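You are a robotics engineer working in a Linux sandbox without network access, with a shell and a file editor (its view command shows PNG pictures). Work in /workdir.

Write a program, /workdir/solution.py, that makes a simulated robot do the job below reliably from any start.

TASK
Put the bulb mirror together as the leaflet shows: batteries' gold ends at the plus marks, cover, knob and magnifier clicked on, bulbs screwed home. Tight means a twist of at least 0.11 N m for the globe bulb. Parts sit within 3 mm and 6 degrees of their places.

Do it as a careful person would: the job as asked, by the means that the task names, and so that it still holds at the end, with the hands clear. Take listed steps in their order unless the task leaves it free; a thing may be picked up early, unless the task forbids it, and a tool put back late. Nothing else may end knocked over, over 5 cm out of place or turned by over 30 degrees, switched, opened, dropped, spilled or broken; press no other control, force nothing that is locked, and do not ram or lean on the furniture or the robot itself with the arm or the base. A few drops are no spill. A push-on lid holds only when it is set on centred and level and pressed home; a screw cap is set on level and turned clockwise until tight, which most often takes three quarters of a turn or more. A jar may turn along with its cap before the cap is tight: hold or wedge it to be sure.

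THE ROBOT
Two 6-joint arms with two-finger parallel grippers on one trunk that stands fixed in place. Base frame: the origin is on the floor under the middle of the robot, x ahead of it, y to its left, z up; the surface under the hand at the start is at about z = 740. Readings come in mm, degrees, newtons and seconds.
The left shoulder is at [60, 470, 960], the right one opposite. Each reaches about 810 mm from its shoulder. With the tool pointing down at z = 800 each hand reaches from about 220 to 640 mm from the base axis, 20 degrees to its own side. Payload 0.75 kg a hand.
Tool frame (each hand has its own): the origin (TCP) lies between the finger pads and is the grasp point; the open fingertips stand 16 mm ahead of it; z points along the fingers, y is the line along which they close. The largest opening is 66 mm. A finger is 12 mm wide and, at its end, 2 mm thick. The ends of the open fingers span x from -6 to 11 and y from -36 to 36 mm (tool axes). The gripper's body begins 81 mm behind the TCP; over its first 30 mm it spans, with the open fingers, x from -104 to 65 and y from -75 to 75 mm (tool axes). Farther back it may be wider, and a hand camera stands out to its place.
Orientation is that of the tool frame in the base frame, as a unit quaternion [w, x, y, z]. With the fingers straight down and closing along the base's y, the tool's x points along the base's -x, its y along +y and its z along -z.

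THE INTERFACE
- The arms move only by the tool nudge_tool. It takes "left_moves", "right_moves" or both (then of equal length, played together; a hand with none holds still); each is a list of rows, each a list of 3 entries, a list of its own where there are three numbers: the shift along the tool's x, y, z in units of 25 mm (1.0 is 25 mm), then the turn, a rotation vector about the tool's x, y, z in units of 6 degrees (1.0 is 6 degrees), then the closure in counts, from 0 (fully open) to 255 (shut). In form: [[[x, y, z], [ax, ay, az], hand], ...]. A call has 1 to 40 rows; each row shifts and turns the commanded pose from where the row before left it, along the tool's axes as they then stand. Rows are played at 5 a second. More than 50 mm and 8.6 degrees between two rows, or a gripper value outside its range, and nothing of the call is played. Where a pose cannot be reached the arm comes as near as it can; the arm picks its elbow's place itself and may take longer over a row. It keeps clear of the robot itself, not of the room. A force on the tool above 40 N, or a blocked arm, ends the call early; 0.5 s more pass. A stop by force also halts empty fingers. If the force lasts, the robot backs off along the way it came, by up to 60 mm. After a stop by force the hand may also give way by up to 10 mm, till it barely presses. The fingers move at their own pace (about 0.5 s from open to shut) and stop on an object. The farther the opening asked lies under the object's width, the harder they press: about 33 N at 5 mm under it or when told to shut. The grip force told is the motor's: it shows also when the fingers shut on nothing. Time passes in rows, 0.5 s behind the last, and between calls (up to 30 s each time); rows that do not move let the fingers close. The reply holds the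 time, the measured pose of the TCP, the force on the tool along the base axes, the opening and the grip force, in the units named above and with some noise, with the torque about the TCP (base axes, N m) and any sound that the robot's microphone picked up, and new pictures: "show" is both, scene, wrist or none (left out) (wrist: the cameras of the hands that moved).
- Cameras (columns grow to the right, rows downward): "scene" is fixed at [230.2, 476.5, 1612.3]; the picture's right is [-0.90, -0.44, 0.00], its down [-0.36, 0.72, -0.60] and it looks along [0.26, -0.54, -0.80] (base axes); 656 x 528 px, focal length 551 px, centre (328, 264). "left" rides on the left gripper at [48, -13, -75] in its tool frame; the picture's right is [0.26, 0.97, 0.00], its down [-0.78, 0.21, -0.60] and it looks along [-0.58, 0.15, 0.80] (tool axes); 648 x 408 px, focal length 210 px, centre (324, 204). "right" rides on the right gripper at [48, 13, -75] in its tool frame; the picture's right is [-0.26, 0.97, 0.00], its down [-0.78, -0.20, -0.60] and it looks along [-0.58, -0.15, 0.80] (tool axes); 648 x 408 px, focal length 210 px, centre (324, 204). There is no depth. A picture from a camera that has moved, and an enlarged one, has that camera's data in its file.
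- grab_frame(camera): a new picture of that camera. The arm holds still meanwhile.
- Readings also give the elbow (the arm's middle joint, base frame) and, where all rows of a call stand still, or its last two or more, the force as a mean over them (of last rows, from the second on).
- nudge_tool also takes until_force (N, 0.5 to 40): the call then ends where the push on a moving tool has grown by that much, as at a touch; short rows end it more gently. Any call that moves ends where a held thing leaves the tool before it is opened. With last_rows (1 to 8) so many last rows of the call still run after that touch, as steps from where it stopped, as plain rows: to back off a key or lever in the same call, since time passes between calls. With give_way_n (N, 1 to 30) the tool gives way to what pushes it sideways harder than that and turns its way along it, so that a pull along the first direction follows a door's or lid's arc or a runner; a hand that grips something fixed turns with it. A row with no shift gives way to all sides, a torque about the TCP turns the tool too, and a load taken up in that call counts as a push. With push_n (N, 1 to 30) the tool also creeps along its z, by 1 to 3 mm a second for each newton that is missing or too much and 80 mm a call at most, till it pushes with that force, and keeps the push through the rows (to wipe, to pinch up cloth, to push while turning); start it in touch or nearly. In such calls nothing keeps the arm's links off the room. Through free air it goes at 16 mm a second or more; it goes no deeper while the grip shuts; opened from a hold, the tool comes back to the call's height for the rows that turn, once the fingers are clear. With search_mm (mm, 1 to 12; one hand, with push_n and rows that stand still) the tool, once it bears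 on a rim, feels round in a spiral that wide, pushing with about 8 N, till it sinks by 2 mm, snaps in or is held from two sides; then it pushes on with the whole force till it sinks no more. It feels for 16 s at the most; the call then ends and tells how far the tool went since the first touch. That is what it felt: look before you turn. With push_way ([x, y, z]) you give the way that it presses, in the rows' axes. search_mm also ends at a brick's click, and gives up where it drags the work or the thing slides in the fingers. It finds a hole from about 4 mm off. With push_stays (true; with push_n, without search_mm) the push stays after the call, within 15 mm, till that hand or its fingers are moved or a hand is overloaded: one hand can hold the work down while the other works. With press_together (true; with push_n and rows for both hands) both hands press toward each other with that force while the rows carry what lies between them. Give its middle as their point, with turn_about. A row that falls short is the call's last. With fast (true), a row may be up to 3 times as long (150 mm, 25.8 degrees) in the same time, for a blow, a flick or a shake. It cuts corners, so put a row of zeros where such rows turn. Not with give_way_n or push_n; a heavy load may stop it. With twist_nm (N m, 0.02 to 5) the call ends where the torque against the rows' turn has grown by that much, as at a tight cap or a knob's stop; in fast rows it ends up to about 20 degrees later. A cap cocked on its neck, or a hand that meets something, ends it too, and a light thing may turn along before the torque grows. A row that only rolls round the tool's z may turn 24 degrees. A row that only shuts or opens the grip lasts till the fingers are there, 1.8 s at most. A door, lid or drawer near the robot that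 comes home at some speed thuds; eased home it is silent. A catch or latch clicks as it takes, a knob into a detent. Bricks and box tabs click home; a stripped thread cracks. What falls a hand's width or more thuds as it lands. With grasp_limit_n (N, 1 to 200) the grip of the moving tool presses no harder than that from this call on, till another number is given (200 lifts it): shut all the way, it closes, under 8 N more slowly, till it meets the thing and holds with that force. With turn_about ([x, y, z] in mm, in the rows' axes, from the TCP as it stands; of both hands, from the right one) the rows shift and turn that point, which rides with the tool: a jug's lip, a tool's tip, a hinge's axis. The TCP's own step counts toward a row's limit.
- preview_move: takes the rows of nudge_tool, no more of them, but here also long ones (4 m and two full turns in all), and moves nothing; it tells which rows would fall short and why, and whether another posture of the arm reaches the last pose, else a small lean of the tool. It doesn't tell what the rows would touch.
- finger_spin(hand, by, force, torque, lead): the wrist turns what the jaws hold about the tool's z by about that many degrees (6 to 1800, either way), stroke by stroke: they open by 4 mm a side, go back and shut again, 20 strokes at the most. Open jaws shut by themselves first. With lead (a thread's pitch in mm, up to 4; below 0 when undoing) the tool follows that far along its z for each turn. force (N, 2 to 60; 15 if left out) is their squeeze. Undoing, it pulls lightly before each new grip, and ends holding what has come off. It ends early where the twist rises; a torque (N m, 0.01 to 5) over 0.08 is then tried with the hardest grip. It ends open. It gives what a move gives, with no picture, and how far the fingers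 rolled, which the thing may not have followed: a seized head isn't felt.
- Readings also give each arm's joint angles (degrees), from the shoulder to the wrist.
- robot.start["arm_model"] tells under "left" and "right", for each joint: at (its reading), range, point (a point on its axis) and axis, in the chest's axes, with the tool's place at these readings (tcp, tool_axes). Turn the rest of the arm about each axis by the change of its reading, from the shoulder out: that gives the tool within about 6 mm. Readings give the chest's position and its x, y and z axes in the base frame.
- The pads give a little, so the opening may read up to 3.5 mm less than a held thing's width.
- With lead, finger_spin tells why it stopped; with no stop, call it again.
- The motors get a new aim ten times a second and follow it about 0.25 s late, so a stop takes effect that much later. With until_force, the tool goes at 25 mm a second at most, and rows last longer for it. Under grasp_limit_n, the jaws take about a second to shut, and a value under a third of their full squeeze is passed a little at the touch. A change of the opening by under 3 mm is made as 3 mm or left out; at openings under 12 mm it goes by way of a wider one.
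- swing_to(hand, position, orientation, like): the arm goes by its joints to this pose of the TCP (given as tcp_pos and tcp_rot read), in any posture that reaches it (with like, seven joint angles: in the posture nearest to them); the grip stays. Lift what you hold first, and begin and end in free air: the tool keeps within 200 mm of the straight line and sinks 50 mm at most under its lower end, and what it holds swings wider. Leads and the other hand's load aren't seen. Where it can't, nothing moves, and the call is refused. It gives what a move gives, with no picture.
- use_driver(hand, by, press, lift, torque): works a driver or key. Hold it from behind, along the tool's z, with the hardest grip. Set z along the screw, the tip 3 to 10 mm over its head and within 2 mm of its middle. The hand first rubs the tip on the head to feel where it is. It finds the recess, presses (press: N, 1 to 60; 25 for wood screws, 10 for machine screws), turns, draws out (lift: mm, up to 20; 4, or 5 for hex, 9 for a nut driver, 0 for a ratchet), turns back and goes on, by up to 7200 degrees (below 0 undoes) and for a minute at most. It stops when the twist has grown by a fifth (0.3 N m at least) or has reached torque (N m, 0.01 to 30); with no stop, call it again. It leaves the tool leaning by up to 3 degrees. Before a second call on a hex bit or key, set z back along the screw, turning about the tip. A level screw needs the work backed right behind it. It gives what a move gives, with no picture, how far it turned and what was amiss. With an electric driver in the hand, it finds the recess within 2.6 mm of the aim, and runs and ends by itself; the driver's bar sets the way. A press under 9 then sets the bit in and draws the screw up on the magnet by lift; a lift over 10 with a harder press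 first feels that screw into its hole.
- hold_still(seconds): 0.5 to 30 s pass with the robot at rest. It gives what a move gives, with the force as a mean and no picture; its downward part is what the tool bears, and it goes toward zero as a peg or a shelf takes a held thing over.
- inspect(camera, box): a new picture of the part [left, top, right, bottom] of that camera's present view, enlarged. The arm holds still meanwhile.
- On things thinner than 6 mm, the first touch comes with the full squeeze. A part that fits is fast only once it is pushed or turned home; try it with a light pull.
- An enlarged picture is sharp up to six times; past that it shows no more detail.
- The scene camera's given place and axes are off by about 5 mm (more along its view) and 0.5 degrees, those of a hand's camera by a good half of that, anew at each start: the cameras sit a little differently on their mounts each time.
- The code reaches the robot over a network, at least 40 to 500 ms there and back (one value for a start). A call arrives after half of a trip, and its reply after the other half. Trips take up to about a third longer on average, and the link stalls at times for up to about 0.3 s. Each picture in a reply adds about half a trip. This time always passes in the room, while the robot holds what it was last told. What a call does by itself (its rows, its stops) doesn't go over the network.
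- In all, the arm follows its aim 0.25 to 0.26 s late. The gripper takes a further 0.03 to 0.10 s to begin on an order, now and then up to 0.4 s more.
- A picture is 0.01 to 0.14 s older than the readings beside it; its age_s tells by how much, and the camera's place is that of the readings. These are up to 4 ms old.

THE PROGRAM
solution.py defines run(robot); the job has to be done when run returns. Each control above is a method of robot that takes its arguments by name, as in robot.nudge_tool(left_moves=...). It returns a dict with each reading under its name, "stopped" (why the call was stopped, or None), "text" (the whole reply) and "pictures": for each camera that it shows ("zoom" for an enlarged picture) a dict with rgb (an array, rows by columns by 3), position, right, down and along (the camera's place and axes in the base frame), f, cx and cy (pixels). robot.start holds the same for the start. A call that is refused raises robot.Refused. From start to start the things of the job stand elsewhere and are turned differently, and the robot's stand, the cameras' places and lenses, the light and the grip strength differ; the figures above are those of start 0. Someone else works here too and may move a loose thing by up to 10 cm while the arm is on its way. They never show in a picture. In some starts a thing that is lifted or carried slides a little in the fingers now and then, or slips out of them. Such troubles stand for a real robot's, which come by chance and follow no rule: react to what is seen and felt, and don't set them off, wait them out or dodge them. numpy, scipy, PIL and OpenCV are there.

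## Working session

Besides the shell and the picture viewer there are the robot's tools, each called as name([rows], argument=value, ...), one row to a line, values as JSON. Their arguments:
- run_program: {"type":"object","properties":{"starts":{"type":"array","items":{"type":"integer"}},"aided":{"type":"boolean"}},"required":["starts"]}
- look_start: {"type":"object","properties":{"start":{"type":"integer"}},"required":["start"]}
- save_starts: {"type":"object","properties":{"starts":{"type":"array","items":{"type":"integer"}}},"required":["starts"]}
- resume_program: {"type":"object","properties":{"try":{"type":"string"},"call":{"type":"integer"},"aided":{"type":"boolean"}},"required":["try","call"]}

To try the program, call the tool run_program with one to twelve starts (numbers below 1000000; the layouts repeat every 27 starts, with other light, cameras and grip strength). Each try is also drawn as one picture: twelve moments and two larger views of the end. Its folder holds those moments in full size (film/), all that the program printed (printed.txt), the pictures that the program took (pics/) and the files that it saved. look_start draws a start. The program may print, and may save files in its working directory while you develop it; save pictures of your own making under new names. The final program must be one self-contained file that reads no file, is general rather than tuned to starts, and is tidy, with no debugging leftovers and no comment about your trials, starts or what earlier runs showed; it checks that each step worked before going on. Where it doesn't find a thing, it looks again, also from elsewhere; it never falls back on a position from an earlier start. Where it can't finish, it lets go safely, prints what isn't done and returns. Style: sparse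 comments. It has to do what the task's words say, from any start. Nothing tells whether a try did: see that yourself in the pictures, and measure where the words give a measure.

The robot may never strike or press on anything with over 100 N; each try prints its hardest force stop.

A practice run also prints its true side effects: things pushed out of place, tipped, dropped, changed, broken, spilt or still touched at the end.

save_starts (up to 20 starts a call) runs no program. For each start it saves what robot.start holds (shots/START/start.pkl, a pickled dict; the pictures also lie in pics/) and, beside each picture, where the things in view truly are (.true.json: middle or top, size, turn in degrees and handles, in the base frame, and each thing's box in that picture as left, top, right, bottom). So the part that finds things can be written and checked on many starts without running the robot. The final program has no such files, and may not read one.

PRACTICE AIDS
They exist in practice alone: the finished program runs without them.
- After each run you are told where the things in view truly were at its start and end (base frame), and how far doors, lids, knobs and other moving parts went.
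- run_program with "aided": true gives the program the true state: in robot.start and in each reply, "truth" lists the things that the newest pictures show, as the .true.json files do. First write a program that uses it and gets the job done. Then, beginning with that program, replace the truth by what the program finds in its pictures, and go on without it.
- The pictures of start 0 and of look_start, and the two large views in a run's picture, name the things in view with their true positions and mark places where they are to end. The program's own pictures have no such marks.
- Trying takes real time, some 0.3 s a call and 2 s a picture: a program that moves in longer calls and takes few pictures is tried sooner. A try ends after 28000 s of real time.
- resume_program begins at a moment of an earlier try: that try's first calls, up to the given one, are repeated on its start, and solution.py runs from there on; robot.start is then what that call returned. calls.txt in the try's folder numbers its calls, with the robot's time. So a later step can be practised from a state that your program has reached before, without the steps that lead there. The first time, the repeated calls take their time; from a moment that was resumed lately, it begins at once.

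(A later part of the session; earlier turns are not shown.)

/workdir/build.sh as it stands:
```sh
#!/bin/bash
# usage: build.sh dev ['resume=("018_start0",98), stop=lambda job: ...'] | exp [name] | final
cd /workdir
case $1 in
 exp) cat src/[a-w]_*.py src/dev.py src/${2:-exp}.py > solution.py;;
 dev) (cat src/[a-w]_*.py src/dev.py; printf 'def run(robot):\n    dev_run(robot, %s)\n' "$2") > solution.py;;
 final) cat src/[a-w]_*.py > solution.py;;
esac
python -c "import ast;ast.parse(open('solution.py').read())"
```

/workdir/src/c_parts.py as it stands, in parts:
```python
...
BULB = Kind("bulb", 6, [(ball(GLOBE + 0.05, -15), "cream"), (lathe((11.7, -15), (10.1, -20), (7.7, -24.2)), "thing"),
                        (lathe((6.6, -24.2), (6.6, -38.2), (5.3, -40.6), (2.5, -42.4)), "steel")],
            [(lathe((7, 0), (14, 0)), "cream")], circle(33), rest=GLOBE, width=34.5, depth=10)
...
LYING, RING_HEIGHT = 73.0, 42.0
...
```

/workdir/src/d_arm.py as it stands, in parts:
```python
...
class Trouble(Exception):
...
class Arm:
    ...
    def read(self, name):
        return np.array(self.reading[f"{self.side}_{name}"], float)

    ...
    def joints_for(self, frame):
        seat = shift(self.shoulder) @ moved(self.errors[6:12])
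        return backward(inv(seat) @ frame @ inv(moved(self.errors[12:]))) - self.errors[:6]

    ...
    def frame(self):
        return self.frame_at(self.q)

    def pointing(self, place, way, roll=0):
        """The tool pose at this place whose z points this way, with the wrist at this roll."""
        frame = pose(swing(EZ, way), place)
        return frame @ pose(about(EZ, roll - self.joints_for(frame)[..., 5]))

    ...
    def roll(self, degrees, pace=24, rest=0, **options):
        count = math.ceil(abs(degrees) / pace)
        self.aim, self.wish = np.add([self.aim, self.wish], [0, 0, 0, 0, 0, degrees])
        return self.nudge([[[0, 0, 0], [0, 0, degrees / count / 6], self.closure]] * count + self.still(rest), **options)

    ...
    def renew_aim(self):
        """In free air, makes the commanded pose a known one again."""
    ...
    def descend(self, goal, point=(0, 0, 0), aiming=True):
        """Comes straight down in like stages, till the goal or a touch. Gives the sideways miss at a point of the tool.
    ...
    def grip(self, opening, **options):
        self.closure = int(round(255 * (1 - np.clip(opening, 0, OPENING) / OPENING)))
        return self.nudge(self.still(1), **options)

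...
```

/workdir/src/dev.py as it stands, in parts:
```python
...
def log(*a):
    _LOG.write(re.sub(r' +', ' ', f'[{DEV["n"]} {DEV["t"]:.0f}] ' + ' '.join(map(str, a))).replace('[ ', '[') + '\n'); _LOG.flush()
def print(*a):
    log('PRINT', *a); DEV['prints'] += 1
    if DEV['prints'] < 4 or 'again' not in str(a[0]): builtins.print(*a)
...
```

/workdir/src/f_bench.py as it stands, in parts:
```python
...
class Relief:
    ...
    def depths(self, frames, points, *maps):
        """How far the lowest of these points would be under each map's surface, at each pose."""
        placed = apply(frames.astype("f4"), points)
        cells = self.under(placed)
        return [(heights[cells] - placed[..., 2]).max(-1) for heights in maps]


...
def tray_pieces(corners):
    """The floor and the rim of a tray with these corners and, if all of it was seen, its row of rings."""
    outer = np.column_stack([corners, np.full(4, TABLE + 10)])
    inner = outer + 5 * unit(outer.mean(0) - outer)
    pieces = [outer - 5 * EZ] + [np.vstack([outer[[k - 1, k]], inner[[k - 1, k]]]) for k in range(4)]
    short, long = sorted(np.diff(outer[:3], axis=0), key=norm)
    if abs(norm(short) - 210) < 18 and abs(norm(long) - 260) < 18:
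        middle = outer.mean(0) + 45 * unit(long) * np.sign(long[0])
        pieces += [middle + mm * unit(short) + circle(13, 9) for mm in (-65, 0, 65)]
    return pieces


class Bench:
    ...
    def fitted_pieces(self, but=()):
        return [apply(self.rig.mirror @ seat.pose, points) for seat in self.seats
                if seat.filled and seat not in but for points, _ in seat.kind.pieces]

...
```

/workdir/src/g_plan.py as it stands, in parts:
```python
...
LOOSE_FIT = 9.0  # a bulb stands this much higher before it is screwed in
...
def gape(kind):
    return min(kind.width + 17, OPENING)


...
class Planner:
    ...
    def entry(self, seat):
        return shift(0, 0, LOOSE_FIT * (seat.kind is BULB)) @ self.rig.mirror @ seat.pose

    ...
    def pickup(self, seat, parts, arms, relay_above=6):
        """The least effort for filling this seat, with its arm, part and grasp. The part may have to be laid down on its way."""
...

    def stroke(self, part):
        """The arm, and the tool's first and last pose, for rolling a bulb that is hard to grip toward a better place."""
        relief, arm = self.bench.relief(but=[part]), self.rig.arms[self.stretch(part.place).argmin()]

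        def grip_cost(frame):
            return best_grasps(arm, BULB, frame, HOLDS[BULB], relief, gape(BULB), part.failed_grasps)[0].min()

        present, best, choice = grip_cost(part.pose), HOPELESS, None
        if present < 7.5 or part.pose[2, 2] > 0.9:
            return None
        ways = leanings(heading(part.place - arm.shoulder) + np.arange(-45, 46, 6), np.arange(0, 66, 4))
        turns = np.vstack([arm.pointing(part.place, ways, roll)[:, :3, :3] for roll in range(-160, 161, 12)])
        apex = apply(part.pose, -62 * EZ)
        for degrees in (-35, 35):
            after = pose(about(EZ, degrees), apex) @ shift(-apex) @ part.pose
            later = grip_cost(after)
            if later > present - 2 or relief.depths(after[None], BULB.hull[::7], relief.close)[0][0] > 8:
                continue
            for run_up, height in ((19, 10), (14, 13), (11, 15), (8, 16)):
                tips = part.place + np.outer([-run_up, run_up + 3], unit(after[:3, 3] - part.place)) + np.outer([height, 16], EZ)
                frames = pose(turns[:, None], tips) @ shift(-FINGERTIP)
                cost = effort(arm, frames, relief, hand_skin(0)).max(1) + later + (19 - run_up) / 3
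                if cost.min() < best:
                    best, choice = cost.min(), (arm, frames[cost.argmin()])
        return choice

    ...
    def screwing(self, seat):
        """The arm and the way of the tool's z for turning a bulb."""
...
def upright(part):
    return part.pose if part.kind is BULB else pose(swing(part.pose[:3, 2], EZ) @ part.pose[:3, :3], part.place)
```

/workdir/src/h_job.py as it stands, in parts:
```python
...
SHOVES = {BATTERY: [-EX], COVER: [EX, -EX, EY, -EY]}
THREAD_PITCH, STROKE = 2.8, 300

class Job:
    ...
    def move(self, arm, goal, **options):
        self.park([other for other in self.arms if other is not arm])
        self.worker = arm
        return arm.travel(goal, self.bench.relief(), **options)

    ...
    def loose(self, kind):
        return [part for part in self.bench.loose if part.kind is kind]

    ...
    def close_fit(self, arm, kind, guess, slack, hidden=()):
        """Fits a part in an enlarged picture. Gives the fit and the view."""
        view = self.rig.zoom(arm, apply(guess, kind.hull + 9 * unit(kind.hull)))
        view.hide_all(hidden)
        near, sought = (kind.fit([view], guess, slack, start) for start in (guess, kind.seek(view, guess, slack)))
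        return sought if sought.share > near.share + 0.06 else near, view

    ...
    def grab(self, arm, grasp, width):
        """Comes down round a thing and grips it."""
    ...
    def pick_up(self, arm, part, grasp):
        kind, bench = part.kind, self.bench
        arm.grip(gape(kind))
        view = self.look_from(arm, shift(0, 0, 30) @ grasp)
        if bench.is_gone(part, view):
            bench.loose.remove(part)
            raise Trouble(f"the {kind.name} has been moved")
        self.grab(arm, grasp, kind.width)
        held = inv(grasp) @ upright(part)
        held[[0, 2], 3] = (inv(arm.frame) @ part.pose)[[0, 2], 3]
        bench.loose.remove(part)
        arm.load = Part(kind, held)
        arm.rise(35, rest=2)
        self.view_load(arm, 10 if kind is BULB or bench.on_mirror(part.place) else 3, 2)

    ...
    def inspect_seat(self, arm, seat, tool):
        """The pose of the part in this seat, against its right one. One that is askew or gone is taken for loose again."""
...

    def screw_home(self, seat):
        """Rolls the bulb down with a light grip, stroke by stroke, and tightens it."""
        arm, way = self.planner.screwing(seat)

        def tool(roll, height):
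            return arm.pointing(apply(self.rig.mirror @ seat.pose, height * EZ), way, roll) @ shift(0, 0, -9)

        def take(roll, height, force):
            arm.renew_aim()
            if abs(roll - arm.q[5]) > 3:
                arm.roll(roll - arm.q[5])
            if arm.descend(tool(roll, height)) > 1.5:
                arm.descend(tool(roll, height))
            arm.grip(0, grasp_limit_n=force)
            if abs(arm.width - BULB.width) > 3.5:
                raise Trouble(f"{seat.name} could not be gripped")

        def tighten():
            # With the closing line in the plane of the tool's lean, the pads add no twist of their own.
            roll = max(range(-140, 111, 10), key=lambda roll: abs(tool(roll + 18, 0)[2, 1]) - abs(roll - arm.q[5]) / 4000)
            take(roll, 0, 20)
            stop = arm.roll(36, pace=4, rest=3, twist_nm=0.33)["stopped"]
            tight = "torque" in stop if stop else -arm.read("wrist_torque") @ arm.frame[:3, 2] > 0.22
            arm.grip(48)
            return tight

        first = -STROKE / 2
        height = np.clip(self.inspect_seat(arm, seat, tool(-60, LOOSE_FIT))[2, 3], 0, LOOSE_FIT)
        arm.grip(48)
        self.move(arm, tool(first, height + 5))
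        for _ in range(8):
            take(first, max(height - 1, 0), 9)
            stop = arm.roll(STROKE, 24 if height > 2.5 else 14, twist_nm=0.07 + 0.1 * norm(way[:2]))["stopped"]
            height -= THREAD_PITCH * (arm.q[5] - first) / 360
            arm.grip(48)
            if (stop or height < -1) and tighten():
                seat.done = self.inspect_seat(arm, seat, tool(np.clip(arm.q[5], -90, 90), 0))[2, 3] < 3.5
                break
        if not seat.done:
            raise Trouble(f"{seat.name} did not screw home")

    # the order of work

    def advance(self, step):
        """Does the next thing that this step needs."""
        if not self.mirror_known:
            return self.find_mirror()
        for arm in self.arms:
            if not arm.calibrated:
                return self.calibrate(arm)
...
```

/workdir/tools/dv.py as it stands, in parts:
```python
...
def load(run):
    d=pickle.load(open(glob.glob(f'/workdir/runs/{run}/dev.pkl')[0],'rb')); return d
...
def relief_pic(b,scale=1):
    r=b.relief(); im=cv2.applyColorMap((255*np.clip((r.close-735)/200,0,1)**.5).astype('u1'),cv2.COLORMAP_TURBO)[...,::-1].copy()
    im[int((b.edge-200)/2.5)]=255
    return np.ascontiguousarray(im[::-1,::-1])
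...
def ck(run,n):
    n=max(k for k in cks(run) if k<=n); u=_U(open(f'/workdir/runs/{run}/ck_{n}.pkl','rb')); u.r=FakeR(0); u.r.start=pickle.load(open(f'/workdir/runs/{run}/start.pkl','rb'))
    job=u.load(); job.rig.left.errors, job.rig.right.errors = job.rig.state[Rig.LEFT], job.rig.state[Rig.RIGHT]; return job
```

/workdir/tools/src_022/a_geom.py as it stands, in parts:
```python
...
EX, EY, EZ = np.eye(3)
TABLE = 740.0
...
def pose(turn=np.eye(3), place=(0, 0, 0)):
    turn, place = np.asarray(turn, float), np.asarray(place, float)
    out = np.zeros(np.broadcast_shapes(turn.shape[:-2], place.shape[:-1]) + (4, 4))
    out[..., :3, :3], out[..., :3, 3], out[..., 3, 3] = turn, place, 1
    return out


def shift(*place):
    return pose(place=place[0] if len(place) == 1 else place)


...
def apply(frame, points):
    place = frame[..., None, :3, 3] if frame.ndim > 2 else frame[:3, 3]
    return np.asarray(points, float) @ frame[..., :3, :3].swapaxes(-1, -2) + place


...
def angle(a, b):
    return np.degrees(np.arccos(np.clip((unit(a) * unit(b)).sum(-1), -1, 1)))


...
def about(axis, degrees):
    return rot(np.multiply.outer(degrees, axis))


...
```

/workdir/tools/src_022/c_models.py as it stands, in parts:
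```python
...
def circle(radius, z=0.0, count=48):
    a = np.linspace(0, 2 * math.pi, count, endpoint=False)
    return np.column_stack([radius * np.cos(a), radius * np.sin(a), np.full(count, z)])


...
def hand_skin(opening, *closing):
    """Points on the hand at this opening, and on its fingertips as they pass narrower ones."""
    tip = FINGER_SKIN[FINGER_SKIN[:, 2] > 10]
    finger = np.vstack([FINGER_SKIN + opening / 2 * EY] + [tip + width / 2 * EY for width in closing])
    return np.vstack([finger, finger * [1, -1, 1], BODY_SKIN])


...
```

```bash
cd /workdir && python3 - <<'E'
import json,glob
for k in range(27):
    seen={}
    for f in glob.glob(f'/workdir/shots/{k}/pics/*.true.json'):
        j=json.load(open(f)); j=j['things'] if isinstance(j,dict) and 'things' in j else j
        if isinstance(j,dict): j=[v for v in j.values() if isinstance(v,list)][0]
        for t in j:
            if t['name']=='globe bulb': seen[tuple(t['centre'])]=t.get('tilt')
    print(k,' '.join(f'({c[0]:.0f},{c[1]:.0f},{c[2]:.0f})t{t}' for c,t in sorted(seen.items())))
E
```

```text
0 (521,-449,760)t73 (526,309,762)t81 (543,-378,760)t72 (580,-515,775)t0 (587,152,775)t0 (595,297,760)t73
1 (477,-421,760)t73 (508,-345,760)t73 (577,60,755)t73 (608,217,765)t93 (647,-609,755)t72 (754,319,755)t72
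2 (473,-357,760)t72 (540,90,755)t73 (555,-488,775)t0 (556,265,760)t73 (586,-420,760)t72 (651,305,761)t80
3 (484,150,762)t81 (521,-558,755)t73 (529,228,760)t73 (532,-304,761)t80 (538,-376,760)t73 (556,314,761)t80
4 (529,-427,760)t73 (539,158,760)t73 (541,-349,775)t0 (547,314,760)t73 (587,-550,755)t73 (660,292,759)t92
5 (485,-567,755)t73 (489,367,755)t73 (544,120,761)t80 (568,-442,760)t74 (568,-322,761)t80 (589,262,760)t73
6 (535,-345,760)t72 (538,-550,755)t73 (541,-415,760)t72 (549,184,760)t73 (572,112,762)t81 (611,252,760)t73
7 (533,209,765)t93 (558,-410,775)t0 (576,-370,760)t73 (579,134,760)t73 (602,282,760)t73 (628,-456,761)t80
8 (482,-464,760)t73 (522,200,760)t72 (549,99,758)t90 (560,280,775)t0 (583,-394,775)t0 (595,-314,760)t73
9 (532,201,760)t73 (574,-308,760)t73 (584,245,775)t0 (599,336,766)t90 (605,-394,764)t92 (752,-459,755)t72
10 (578,-347,762)t83 (587,-441,775)t0 (609,-482,760)t73 (610,215,775)t0 (617,306,761)t79 (635,131,761)t81
11 (543,-476,760)t72 (553,237,760)t73 (559,-345,775)t0 (582,118,762)t83 (606,-411,760)t72 (645,287,760)t73
12 (583,92,756)t80 (583,280,760)t73 (599,-469,760)t73 (617,-378,775)t0 (618,-599,755)t72 (673,284,761)t80
13 (540,226,760)t73 (558,-568,755)t73 (575,-333,760)t73 (614,-403,775)t0 (621,152,775)t0 (622,217,775)t0
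14 (533,-315,763)t88 (560,-415,775)t0 (561,234,775)t0 (582,291,760)t73 (587,149,764)t88 (597,-566,755)t73
15 (503,-477,775)t0 (525,-296,758)t89 (560,-428,760)t73 (568,186,760)t73 (587,250,760)t73 (659,322,761)t82
16 (551,-330,761)t80 (554,82,755)t73 (562,-563,755)t73 (569,-411,775)t0 (579,207,760)t73 (719,323,755)t72
17 (582,226,760)t73 (601,-524,760)t73 (603,302,760)t73 (610,-439,775)t0 (622,-277,755)t73 (637,98,758)t89
18 (470,-440,760)t72 (498,-374,775)t0 (503,72,755)t73 (504,-563,755)t73 (522,216,760)t72 (560,280,775)t0
19 (534,-483,760)t72 (546,-370,760)t72 (561,124,760)t73 (562,294,764)t92 (587,209,775)t0 (633,-559,762)t80
20 (583,-322,761)t80 (583,264,760)t73 (599,372,755)t72 (607,173,760)t73 (611,-404,775)t0 (670,-556,755)t73
21 (477,121,760)t73 (497,-383,760)t73 (501,-336,760)t73 (544,-481,760)t73 (561,55,755)t73 (594,276,760)t73
22 (530,231,760)t73 (553,-386,760)t73 (560,-415,775)t0 (572,-499,764)t93 (574,148,762)t83 (639,282,760)t72
23 (511,372,755)t73 (538,-541,760)t72 (542,185,760)t73 (549,-466,760)t73 (565,-380,760)t73 (610,308,761)t81
24 (560,288,762)t85 (568,-547,761)t80 (571,-366,765)t101 (574,203,775)t0 (602,118,764)t91 (622,-453,760)t73
25 (513,-222,755)t73 (560,-365,775)t0 (566,205,775)t0 (571,270,775)t0 (637,-448,762)t81 (655,348,762)t82
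26 (523,-440,760)t73 (528,-348,775)t0 (532,156,760)t73 (538,287,760)t73 (583,227,775)t0 (611,-498,761)t82
```

```bash
cd /workdir && rm -rf tools/src_026 && mkdir tools/src_026 && cp src/[a-w]_*.py src/dev.py tools/src_026/ && python3 - <<'E'
import re
p='src/h_job.py'; s=open(p).read()
a=s.index('    def screw_home(self, seat):'); b=s.index('    # the order of work')
s=s[:a]+'''    def screw_home(self, seat):
        """Rolls the bulb down with a light grip, stroke by stroke, and tightens it."""
        arm, way = self.planner.screwing(seat)
        centre = self.planner.entry(seat)[:3, 3]

        def tool(roll):
            return arm.pointing(centre, way, roll) @ shift(0, 0, -8)

        def easy_roll(rolls, sweep):
            # With the closing line in the plane of the tool's lean, the pads neither tip the bulb nor add a twist.
            return max(rolls, key=lambda roll: abs(tool(roll + sweep / 2)[2, 1]) - abs(roll - arm.q[5]) / 4000)

        def take(roll, force):
            arm.renew_aim()
            arm.roll(roll - arm.q[5], rest=1)
            fit, _ = self.close_fit(arm, BULB, shift(centre), (1, 1, 1, 4, 4, 2), self.bench.fitted_pieces(but=[seat]))
            if fit.share > 0.6:
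                centre[:] = fit.pose[:3, 3]
            if arm.descend(tool(roll)) > 1.5:
                arm.descend(tool(roll))
            arm.grip(0, grasp_limit_n=force)
            if abs(arm.width - BULB.width) > 3.5:
                raise Trouble(f"{seat.name} could not be gripped")

        def tighten():
            take(easy_roll(range(-140, 111, 10), 36), 20)
            stop = arm.roll(36, pace=4, rest=3, twist_nm=0.33)["stopped"]
            tight = "torque" in stop if stop else -arm.read("wrist_torque") @ arm.frame[:3, 2] > 0.22
            arm.grip(48)
            return tight

        height = np.clip(self.inspect_seat(arm, seat, tool(-60))[2, 3], 0, LOOSE_FIT)
        centre[:] = apply(self.rig.mirror @ seat.pose, height * EZ)
        first = easy_roll(range(-150, -89, 5), 60)
        arm.grip(48)
        self.move(arm, shift(0, 0, 6) @ tool(first))
        for _ in range(8):
            take(first, 9)
            stop = arm.roll(LAST_ROLL - first, 24 if height > 2.5 else 14, twist_nm=0.07 + 0.1 * norm(way[:2]))["stopped"]
            sunk = THREAD_PITCH * (arm.q[5] - first) / 360
            height, centre[2] = height - sunk, centre[2] - sunk
            arm.grip(48)
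            if (stop or height < -1) and tighten():
                seat.done = self.inspect_seat(arm, seat, tool(np.clip(arm.q[5], -90, 90)))[2, 3] < 3.5
                break
        if not seat.done:
            raise Trouble(f"{seat.name} did not screw home")

'''+s[b:]
s=s.replace('THREAD_PITCH, STROKE = 2.8, 300','THREAD_PITCH, LAST_ROLL = 2.8, 160')
s=s.replace('''        self.grab(arm, grasp, kind.width)
        held = inv(grasp) @ upright(part)
''','''        held = inv(grasp) @ upright(part)
        self.grab(arm, self.planner.over_rims(part, grasp), kind.width)
''')
open(p,'w').write(s)
p='src/d_arm.py'; s=open(p).read()
s=s.replace('count = math.ceil(abs(degrees) / pace)\n','count = int(abs(degrees) / pace) + 1\n')
open(p,'w').write(s)
p='src/f_bench.py'; s=open(p).read()
s=s.replace('np.full(4, TABLE + 10)','np.full(4, TABLE + 12.5)').replace('pieces = [outer - 5 * EZ]','pieces = [outer - 7.5 * EZ]').replace('circle(13, 9)','circle(13, 6.5)')
open(p,'w').write(s)
p='src/g_plan.py'; s=open(p).read()
s=s.replace('''            after = pose(about(EZ, degrees), apex) @ shift(-apex) @ part.pose
            later = grip_cost(after)
            if later > present - 2 or relief.depths(after[None], BULB.hull[::7], relief.close)[0][0] > 8:
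                continue
''','''            path = pose(about(EZ, degrees * np.array([0.4, 0.7, 1])), apex) @ shift(-apex) @ part.pose
            after = path[-1]
            later = grip_cost(after)
            if later > present - 2 or relief.depths(path, BULB.hull[::7], relief.close)[0].max() > 8:
                continue
''')
s=s.replace('''    def stroke(self, part):''','''    def over_rims(self, part, grasp):
        """The grasp, made a little shallower on a bulb where the closing fingertips would catch on something low."""
        relief, points = self.bench.relief(but=[part]), hand_skin(gape(part.kind), part.kind.width + 8, part.kind.width)
        depth = relief.depths(grasp[None], points[points[:, 2] > 10], relief.near)[0][0]
        return shift(0, 0, np.clip(depth + 2, 0, 3.5) * (part.kind is BULB)) @ grasp

    def stroke(self, part):''')
open(p,'w').write(s)
E
grep -n "^TABLE\|TABLE =" src/*.py | head; cat > /tmp/t.py <<'E'
exec(open('tools/dv.py').read())
for run in ('026_start1','026_start16','026_start4'):
    L=open(f'runs/{run}/log.txt').read().split('\n')
    for l in L:
        if 'ROLL_OUT' in l:
            n=int(l[1:].split()[0]); job=ck(run,n); b=job.bench
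            seat=[s for s in b.seats if not s.done][0]
            t=time.time(); cost,arm,part,grasp=job.planner.pickup(seat,job.loose(BULB),job.arms)
            s=job.planner.stroke(part)
            print(run,n,'cost %.1f'%cost,part.place,'lift',(job.planner.over_rims(part,grasp)-grasp)[2,3],'stroke',s and s[1][:,:3,3].round(),round(time.time()-t,1))
job=ck('026_start4',643); seat=[s for s in job.bench.seats if not s.done][0]
cost,arm,part,grasp=job.planner.pickup(seat,job.loose(BULB),job.arms)
print(cost,part.place,arm.joints_for(grasp),(job.planner.over_rims(part,grasp)-grasp)[2,3],job.planner.stroke(part))
im=relief_pic(job.bench); cv2.imwrite('/tmp/a.png',cv2.resize(im,None,fx=1.6,fy=1.6)[...,::-1])
E
python3 /tmp/t.py
```

```text
src/a_geom.py:11:TABLE = 740.0
026_start1 650 cost 99.5 [764.42 311.73 758.97] lift 3.5 stroke [[760. 317. 789.]
 [748. 303. 789.]] 1.3
026_start16 622 cost 17.3 [728.41 311.53 758.73] lift 3.5 stroke None 1.1
026_start4 657 cost 12.7 [666.3  281.53 757.26] lift 3.5 stroke [[651. 265. 783.]
 [672. 301. 789.]] 2.0
8.48003413776557 [666.9  282.82 757.99] [ -18.1    77.07  154.35    3.77   64.92 -133.77] 3.5 None
```

```bash
cd /workdir && python3 - <<'E'
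p='src/g_plan.py'; s=open(p).read()
s=s.replace('''            path = pose(about(EZ, degrees * np.array([0.4, 0.7, 1])), apex) @ shift(-apex) @ part.pose
            after = path[-1]
            later = grip_cost(after)
            if later > present - 2 or relief.depths(path, BULB.hull[::7], relief.close)[0].max() > 8:
''','''            after = pose(about(EZ, degrees), apex) @ shift(-apex) @ part.pose
            later = grip_cost(after)
            if later > present - 2 or relief.depths(after[None], BULB.hull[::7], relief.close)[0][0] > 8:
''')
s=s.replace('''        if present < 7.5 or part.pose[2, 2] > 0.9:
            return None
''','''        lean = angle(part.pose[:3, 2], EZ)
        if lean < 30 or present < (7.5 if lean < LYING + 8 else 25):  # one with its cap on a rim may roll anywhere
            return None
''')
open(p,'w').write(s)
E
python3 /tmp/t.py; cat > /tmp/t2.py <<'E'
exec(open('tools/dv.py').read())
for run,n in (('026_start1',650),('026_start16',622)):
    job=ck(run,n)
    for p in job.loose(BULB): print(run,p.place,angle(p.pose[:3,2],EZ))
E
python3 /tmp/t2.py; ./build.sh dev 'resume=("026_start11",557), stop=lambda job: DEV["n"]>575'
```

```text
026_start1 650 cost 99.5 [764.42 311.73 758.97] lift 3.5 stroke [[760. 317. 789.]
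 [748. 303. 789.]] 1.2
026_start16 622 cost 17.3 [728.41 311.53 758.73] lift 3.5 stroke [[738. 313. 783.]
 [698. 302. 789.]] 1.5
026_start4 657 cost 12.7 [666.3  281.53 757.26] lift 3.5 stroke None 0.9
8.48003413776557 [666.9  282.82 757.99] [ -18.1    77.07  154.35    3.77   64.92 -133.77] 3.5 None
026_start1 [764.42 311.73 758.97] 72.42418171841807
026_start16 [728.41 311.53 758.73] 72.94365998215771
```

```bash
cd /workdir && ./build.sh dev 'resume=("026_start11",557), patch=lambda job: [(a.note(_ROBOT.start), a.forget_aim()) for a in job.arms]'
```

```text
(no output)
```

resume_program(try="026_start11", call=565, aided=true)

```text
start 11: the program ran to its end; ended at 1330 s after 255 calls; force stops 0; side effects: none; picture: runs/029_start11/film.png
truly, at the start (base frame, mm): bulb mirror middle [552.0, -123.0, 762.0], turned 8.0 degrees; battery middle [405.0, 143.0, 747.0], turned 31.0 degrees; battery middle [446.0, 70.0, 747.0], turned -152.0 degrees; battery cover middle [470.0, 215.0, 756.0], turned -90.0 degrees; dimmer knob middle [459.0, -356.0, 753.0], turned -15.0 degrees; round magnifier middle [508.0, -547.0, 750.0], turned -173.0 degrees; globe bulb middle [645.0, 287.0, 760.0], turned 161.0 degrees; globe bulb middle [553.0, 237.0, 760.0], turned 105.0 degrees; globe bulb middle [582.0, 118.0, 762.0], turned -167.0 degrees; globe bulb middle [559.0, -345.0, 775.0], turned -80.0 degrees; globe bulb middle [606.0, -411.0, 760.0], turned 54.0 degrees; globe bulb middle [543.0, -476.0, 760.0], turned -62.0 degrees; battery tray middle [565.0, 215.0, 749.0], turned -90.0 degrees
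truly, at the end (base frame, mm): bulb mirror middle [451.0, -170.0, 761.0], turned 0.0 degrees; battery cover middle [421.0, -263.0, 776.0], turned -179.0 degrees; dimmer knob middle [536.0, -262.0, 774.0], turned -76.0 degrees; round magnifier middle [495.0, -186.0, 776.0], turned -67.0 degrees; globe bulb middle [569.0, -209.0, 797.0], turned -136.0 degrees; globe bulb middle [568.0, -144.0, 797.0], turned 177.0 degrees; globe bulb middle [568.0, -79.0, 797.0], turned -111.0 degrees; globe bulb middle [332.0, -81.0, 795.0], turned -88.0 degrees; globe bulb middle [333.0, -211.0, 795.0], turned -85.0 degrees; globe bulb middle [332.0, -146.0, 795.0], turned -132.0 degrees; bulb tray middle [524.0, -417.0, 749.0], turned -80.0 degrees
The bulb mirror is put together.
```

```bash
cd /workdir; cut -c1-150 runs/029_start11/log.txt | grep -v "pickup\|loose\|text:" | awk 'NR<=48'
```

```text
[557 0] SCREW_HOME right bulb 1
[561 914] mirror r share 0.99 hits 137 innov [-0.2 -0.2 0.1 -0.8 -0.6 -0.2] M [460.6 -161.2 2.8] true [460.0, -162.0, 3.0]
[562 914] fit bulb share 0.88 hits 113 change [0.5 -0.3 -0.1 0.1 -0.7 4.2] true-est [-0.2 -0.9 -0.2] tilt 0/1
[566 920] fit bulb share 0.95 hits 110 change [-0. -0. -0.1 -0.2 0.4 -0.4] true-est [0.1 -1.9 0.2] tilt 0/0
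[570 928] rolled 274 of 275 twist 0.08 g 6.0 tilt 22
[573 932] fit bulb share 0.91 hits 103 change [0. 0. 0. -0.5 -0.7 -0.1] true-est [-0.3 -1.1 0.4] tilt 0/0
[576 939] rolled 274 of 275 twist 0.03 g 7.0 tilt 22
[579 944] fit bulb share 0.88 hits 99 change [-0.1 0. -0. -3.3 -2.9 -0.1] true-est [-0. -1.3 0.7] tilt 0/0
[583 952] rolled 274 of 275 twist 0.10 g 6.2 tilt 21
[586 956] fit bulb share 0.93 hits 111 change [-0. 0.1 -0.1 -1. -1.1 0.3] true-est [0. -1.2 0.5] tilt 1/0
[590 968] rolled 263 of 275 twist -0.11 g 6.3 tilt 22
[594 972] fit bulb share 0.91 hits 119 change [-0. 0. -0. 0.7 -0.2 -0.1] true-est [-0.7 -1. 0.7] tilt 0/0
[597 978] rolled 25 of 36 twist -0.23 g 17.9 tilt 22
[602 984] mirror r share 0.71 hits 130 innov [0. -0.2 -0.3 -4.7 -3.4 -0.4] M [456.3 -164.4 2.5] true [456.0, -166.0, 3.0]
[603 984] fit bulb share 1.00 hits 114 change [-0.1 -0.1 0.2 -0.3 -0.6 -4.6] true-est [-1.1 -1. 0.6] tilt 0/0
[603 984] FETCH right bulb 2
[609 998] fit bulb share 0.55 hits 101 change [-0.1 1.4 -0. 0.9 0. 0.1] true-est [0.2 -1. -1.6] tilt 72/77
[616 1008] settle x4 z 774.4 elbow 121 tilt 10 off [-0.2 0.5 0.9] F [1.9 -0.6 2.2] w 51.8
[619 1010] fit bulb held share 0.59 hits 89 change [2.2 -10.3 -4.4 0.8 0.2 -0. ] true-est [-1.5 -1.3 1.2] tilt 73/67
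[619 1010] cap score 1.45 change [-2.3 2.6 3. ] true-est [-0.6 -0.8 -0.4] tilt 73/74
[619 1010] INSERT left right bulb 2
[619 1010] LAY_DOWN left 
[623 1018] lower x3 z 769.9 elbow 133 tilt 9 off [-0.3 0.3 0.1] F [0.2 0.5 1.5] w 35.8
[625 1020] FETCH right bulb 2
[629 1034] fit bulb share 0.80 hits 131 change [-1.1 -0.1 0. -0.3 0. 0.3] true-est [0.6 -0.8 -0.3] tilt 72/70
[636 1042] settle x4 z 765.5 elbow 116 tilt 38 off [-0.3 -1. -0.8] F [-4.5 -4.5 1.8] w 51.5
[639 1045] fit bulb held share 0.74 hits 105 change [-0.4 0.7 -0.5 -0.4 -0.2 -0.6] true-est [0.9 -0.4 -0.3] tilt 72/71
[639 1045] cap score 1.81 change [0.2 -2.1 -0.3] true-est [0.6 0. -0.5] tilt 72/72
[639 1045] INSERT right right bulb 2
[640 1054] mirror r share 0.92 hits 137 innov [0. -0.1 0.1 0.2 -0.6 -0.5] M [456.6 -164.8 2.6] true [456.0, -166.0, 3.0]
[641 1054] fit bulb held share 0.69 hits 99 change [-0.4 0.3 0.1 0.2 0.2 -0.2] true-est [-1.1 -1.3 0.6] tilt 1/1
[641 1054] cap score 1.41 change [-0.6 -0. 0.4] true-est [-1.3 -1.2 0.6] tilt 1/1
[646 1058] settle x4 z 787.0 elbow 114 tilt 34 off [1.2 1.4 1.7] F [0.3 0.4 1.2] w 35.5
[651 1063] settle x4 z 787.0 elbow 113 tilt 34 off [-1.1 0.8 0.3] F [1.6 -0.2 1.7] w 35.5
[656 1068] settle x4 z 787.0 elbow 113 tilt 34 off [-0.4 -0.8 -0.6] F [-4.6 -3. 1. ] w 35.5
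[659 1070] lower x3 z 775.0 elbow 113 tilt 34 off [1.3 0.5 0.5] F [1. 0.6 1.3] w 35.5
[660 1071] bear2 from 0.5 off [0.5 -0.2 -0.5] F [-2.3 -1.2 7.8] w 35.2
[663 1074] SCREW_HOME right bulb 2
[665 1079] mirror r share 0.88 hits 100 innov [-0.2 -0.2 -0. 0.2 0.9 -0.7] M [456.5 -163.6 2.5] true [456.0, -166.0, 3.0]
[666 1079] fit bulb share 0.96 hits 112 change [0.1 -0.2 -0. -0.5 -0.7 4.1] true-est [-0.8 -0.9 -0.1] tilt 0/0
[670 1084] fit bulb share 0.98 hits 106 change [-0. 0. -0. -0.6 -0.5 -0.4] true-est [-0.6 -1.1 0.3] tilt 0/0
[674 1093] rolled 275 of 275 twist 0.01 g 5.7 tilt 12
[677 1097] fit bulb share 0.86 hits 89 change [0. -0. 0. -0.8 -2.7 0. ] true-est [-0.9 -1.5 0.4] tilt 0/0
[680 1104] rolled 274 of 275 twist 0.07 g 7.3 tilt 12
[683 1108] fit bulb share 0.96 hits 109 change [-0. 0. 0. -0.9 -1.4 -0. ] true-est [0.1 -1. 0.6] tilt 1/0
[686 1115] rolled 275 of 275 twist 0.08 g 7.6 tilt 12
[689 1120] fit bulb share 0.90 hits 103 change [-0. -0. 0. -0.1 0.1 -0.1] true-est [-0.9 -1.1 0.8] tilt 1/0
[692 1131] rolled 268 of 275 twist -0.09 g 8.0 tilt 12
```

```bash
cd /workdir && ./build.sh dev ''
```

```text
(no output)
```

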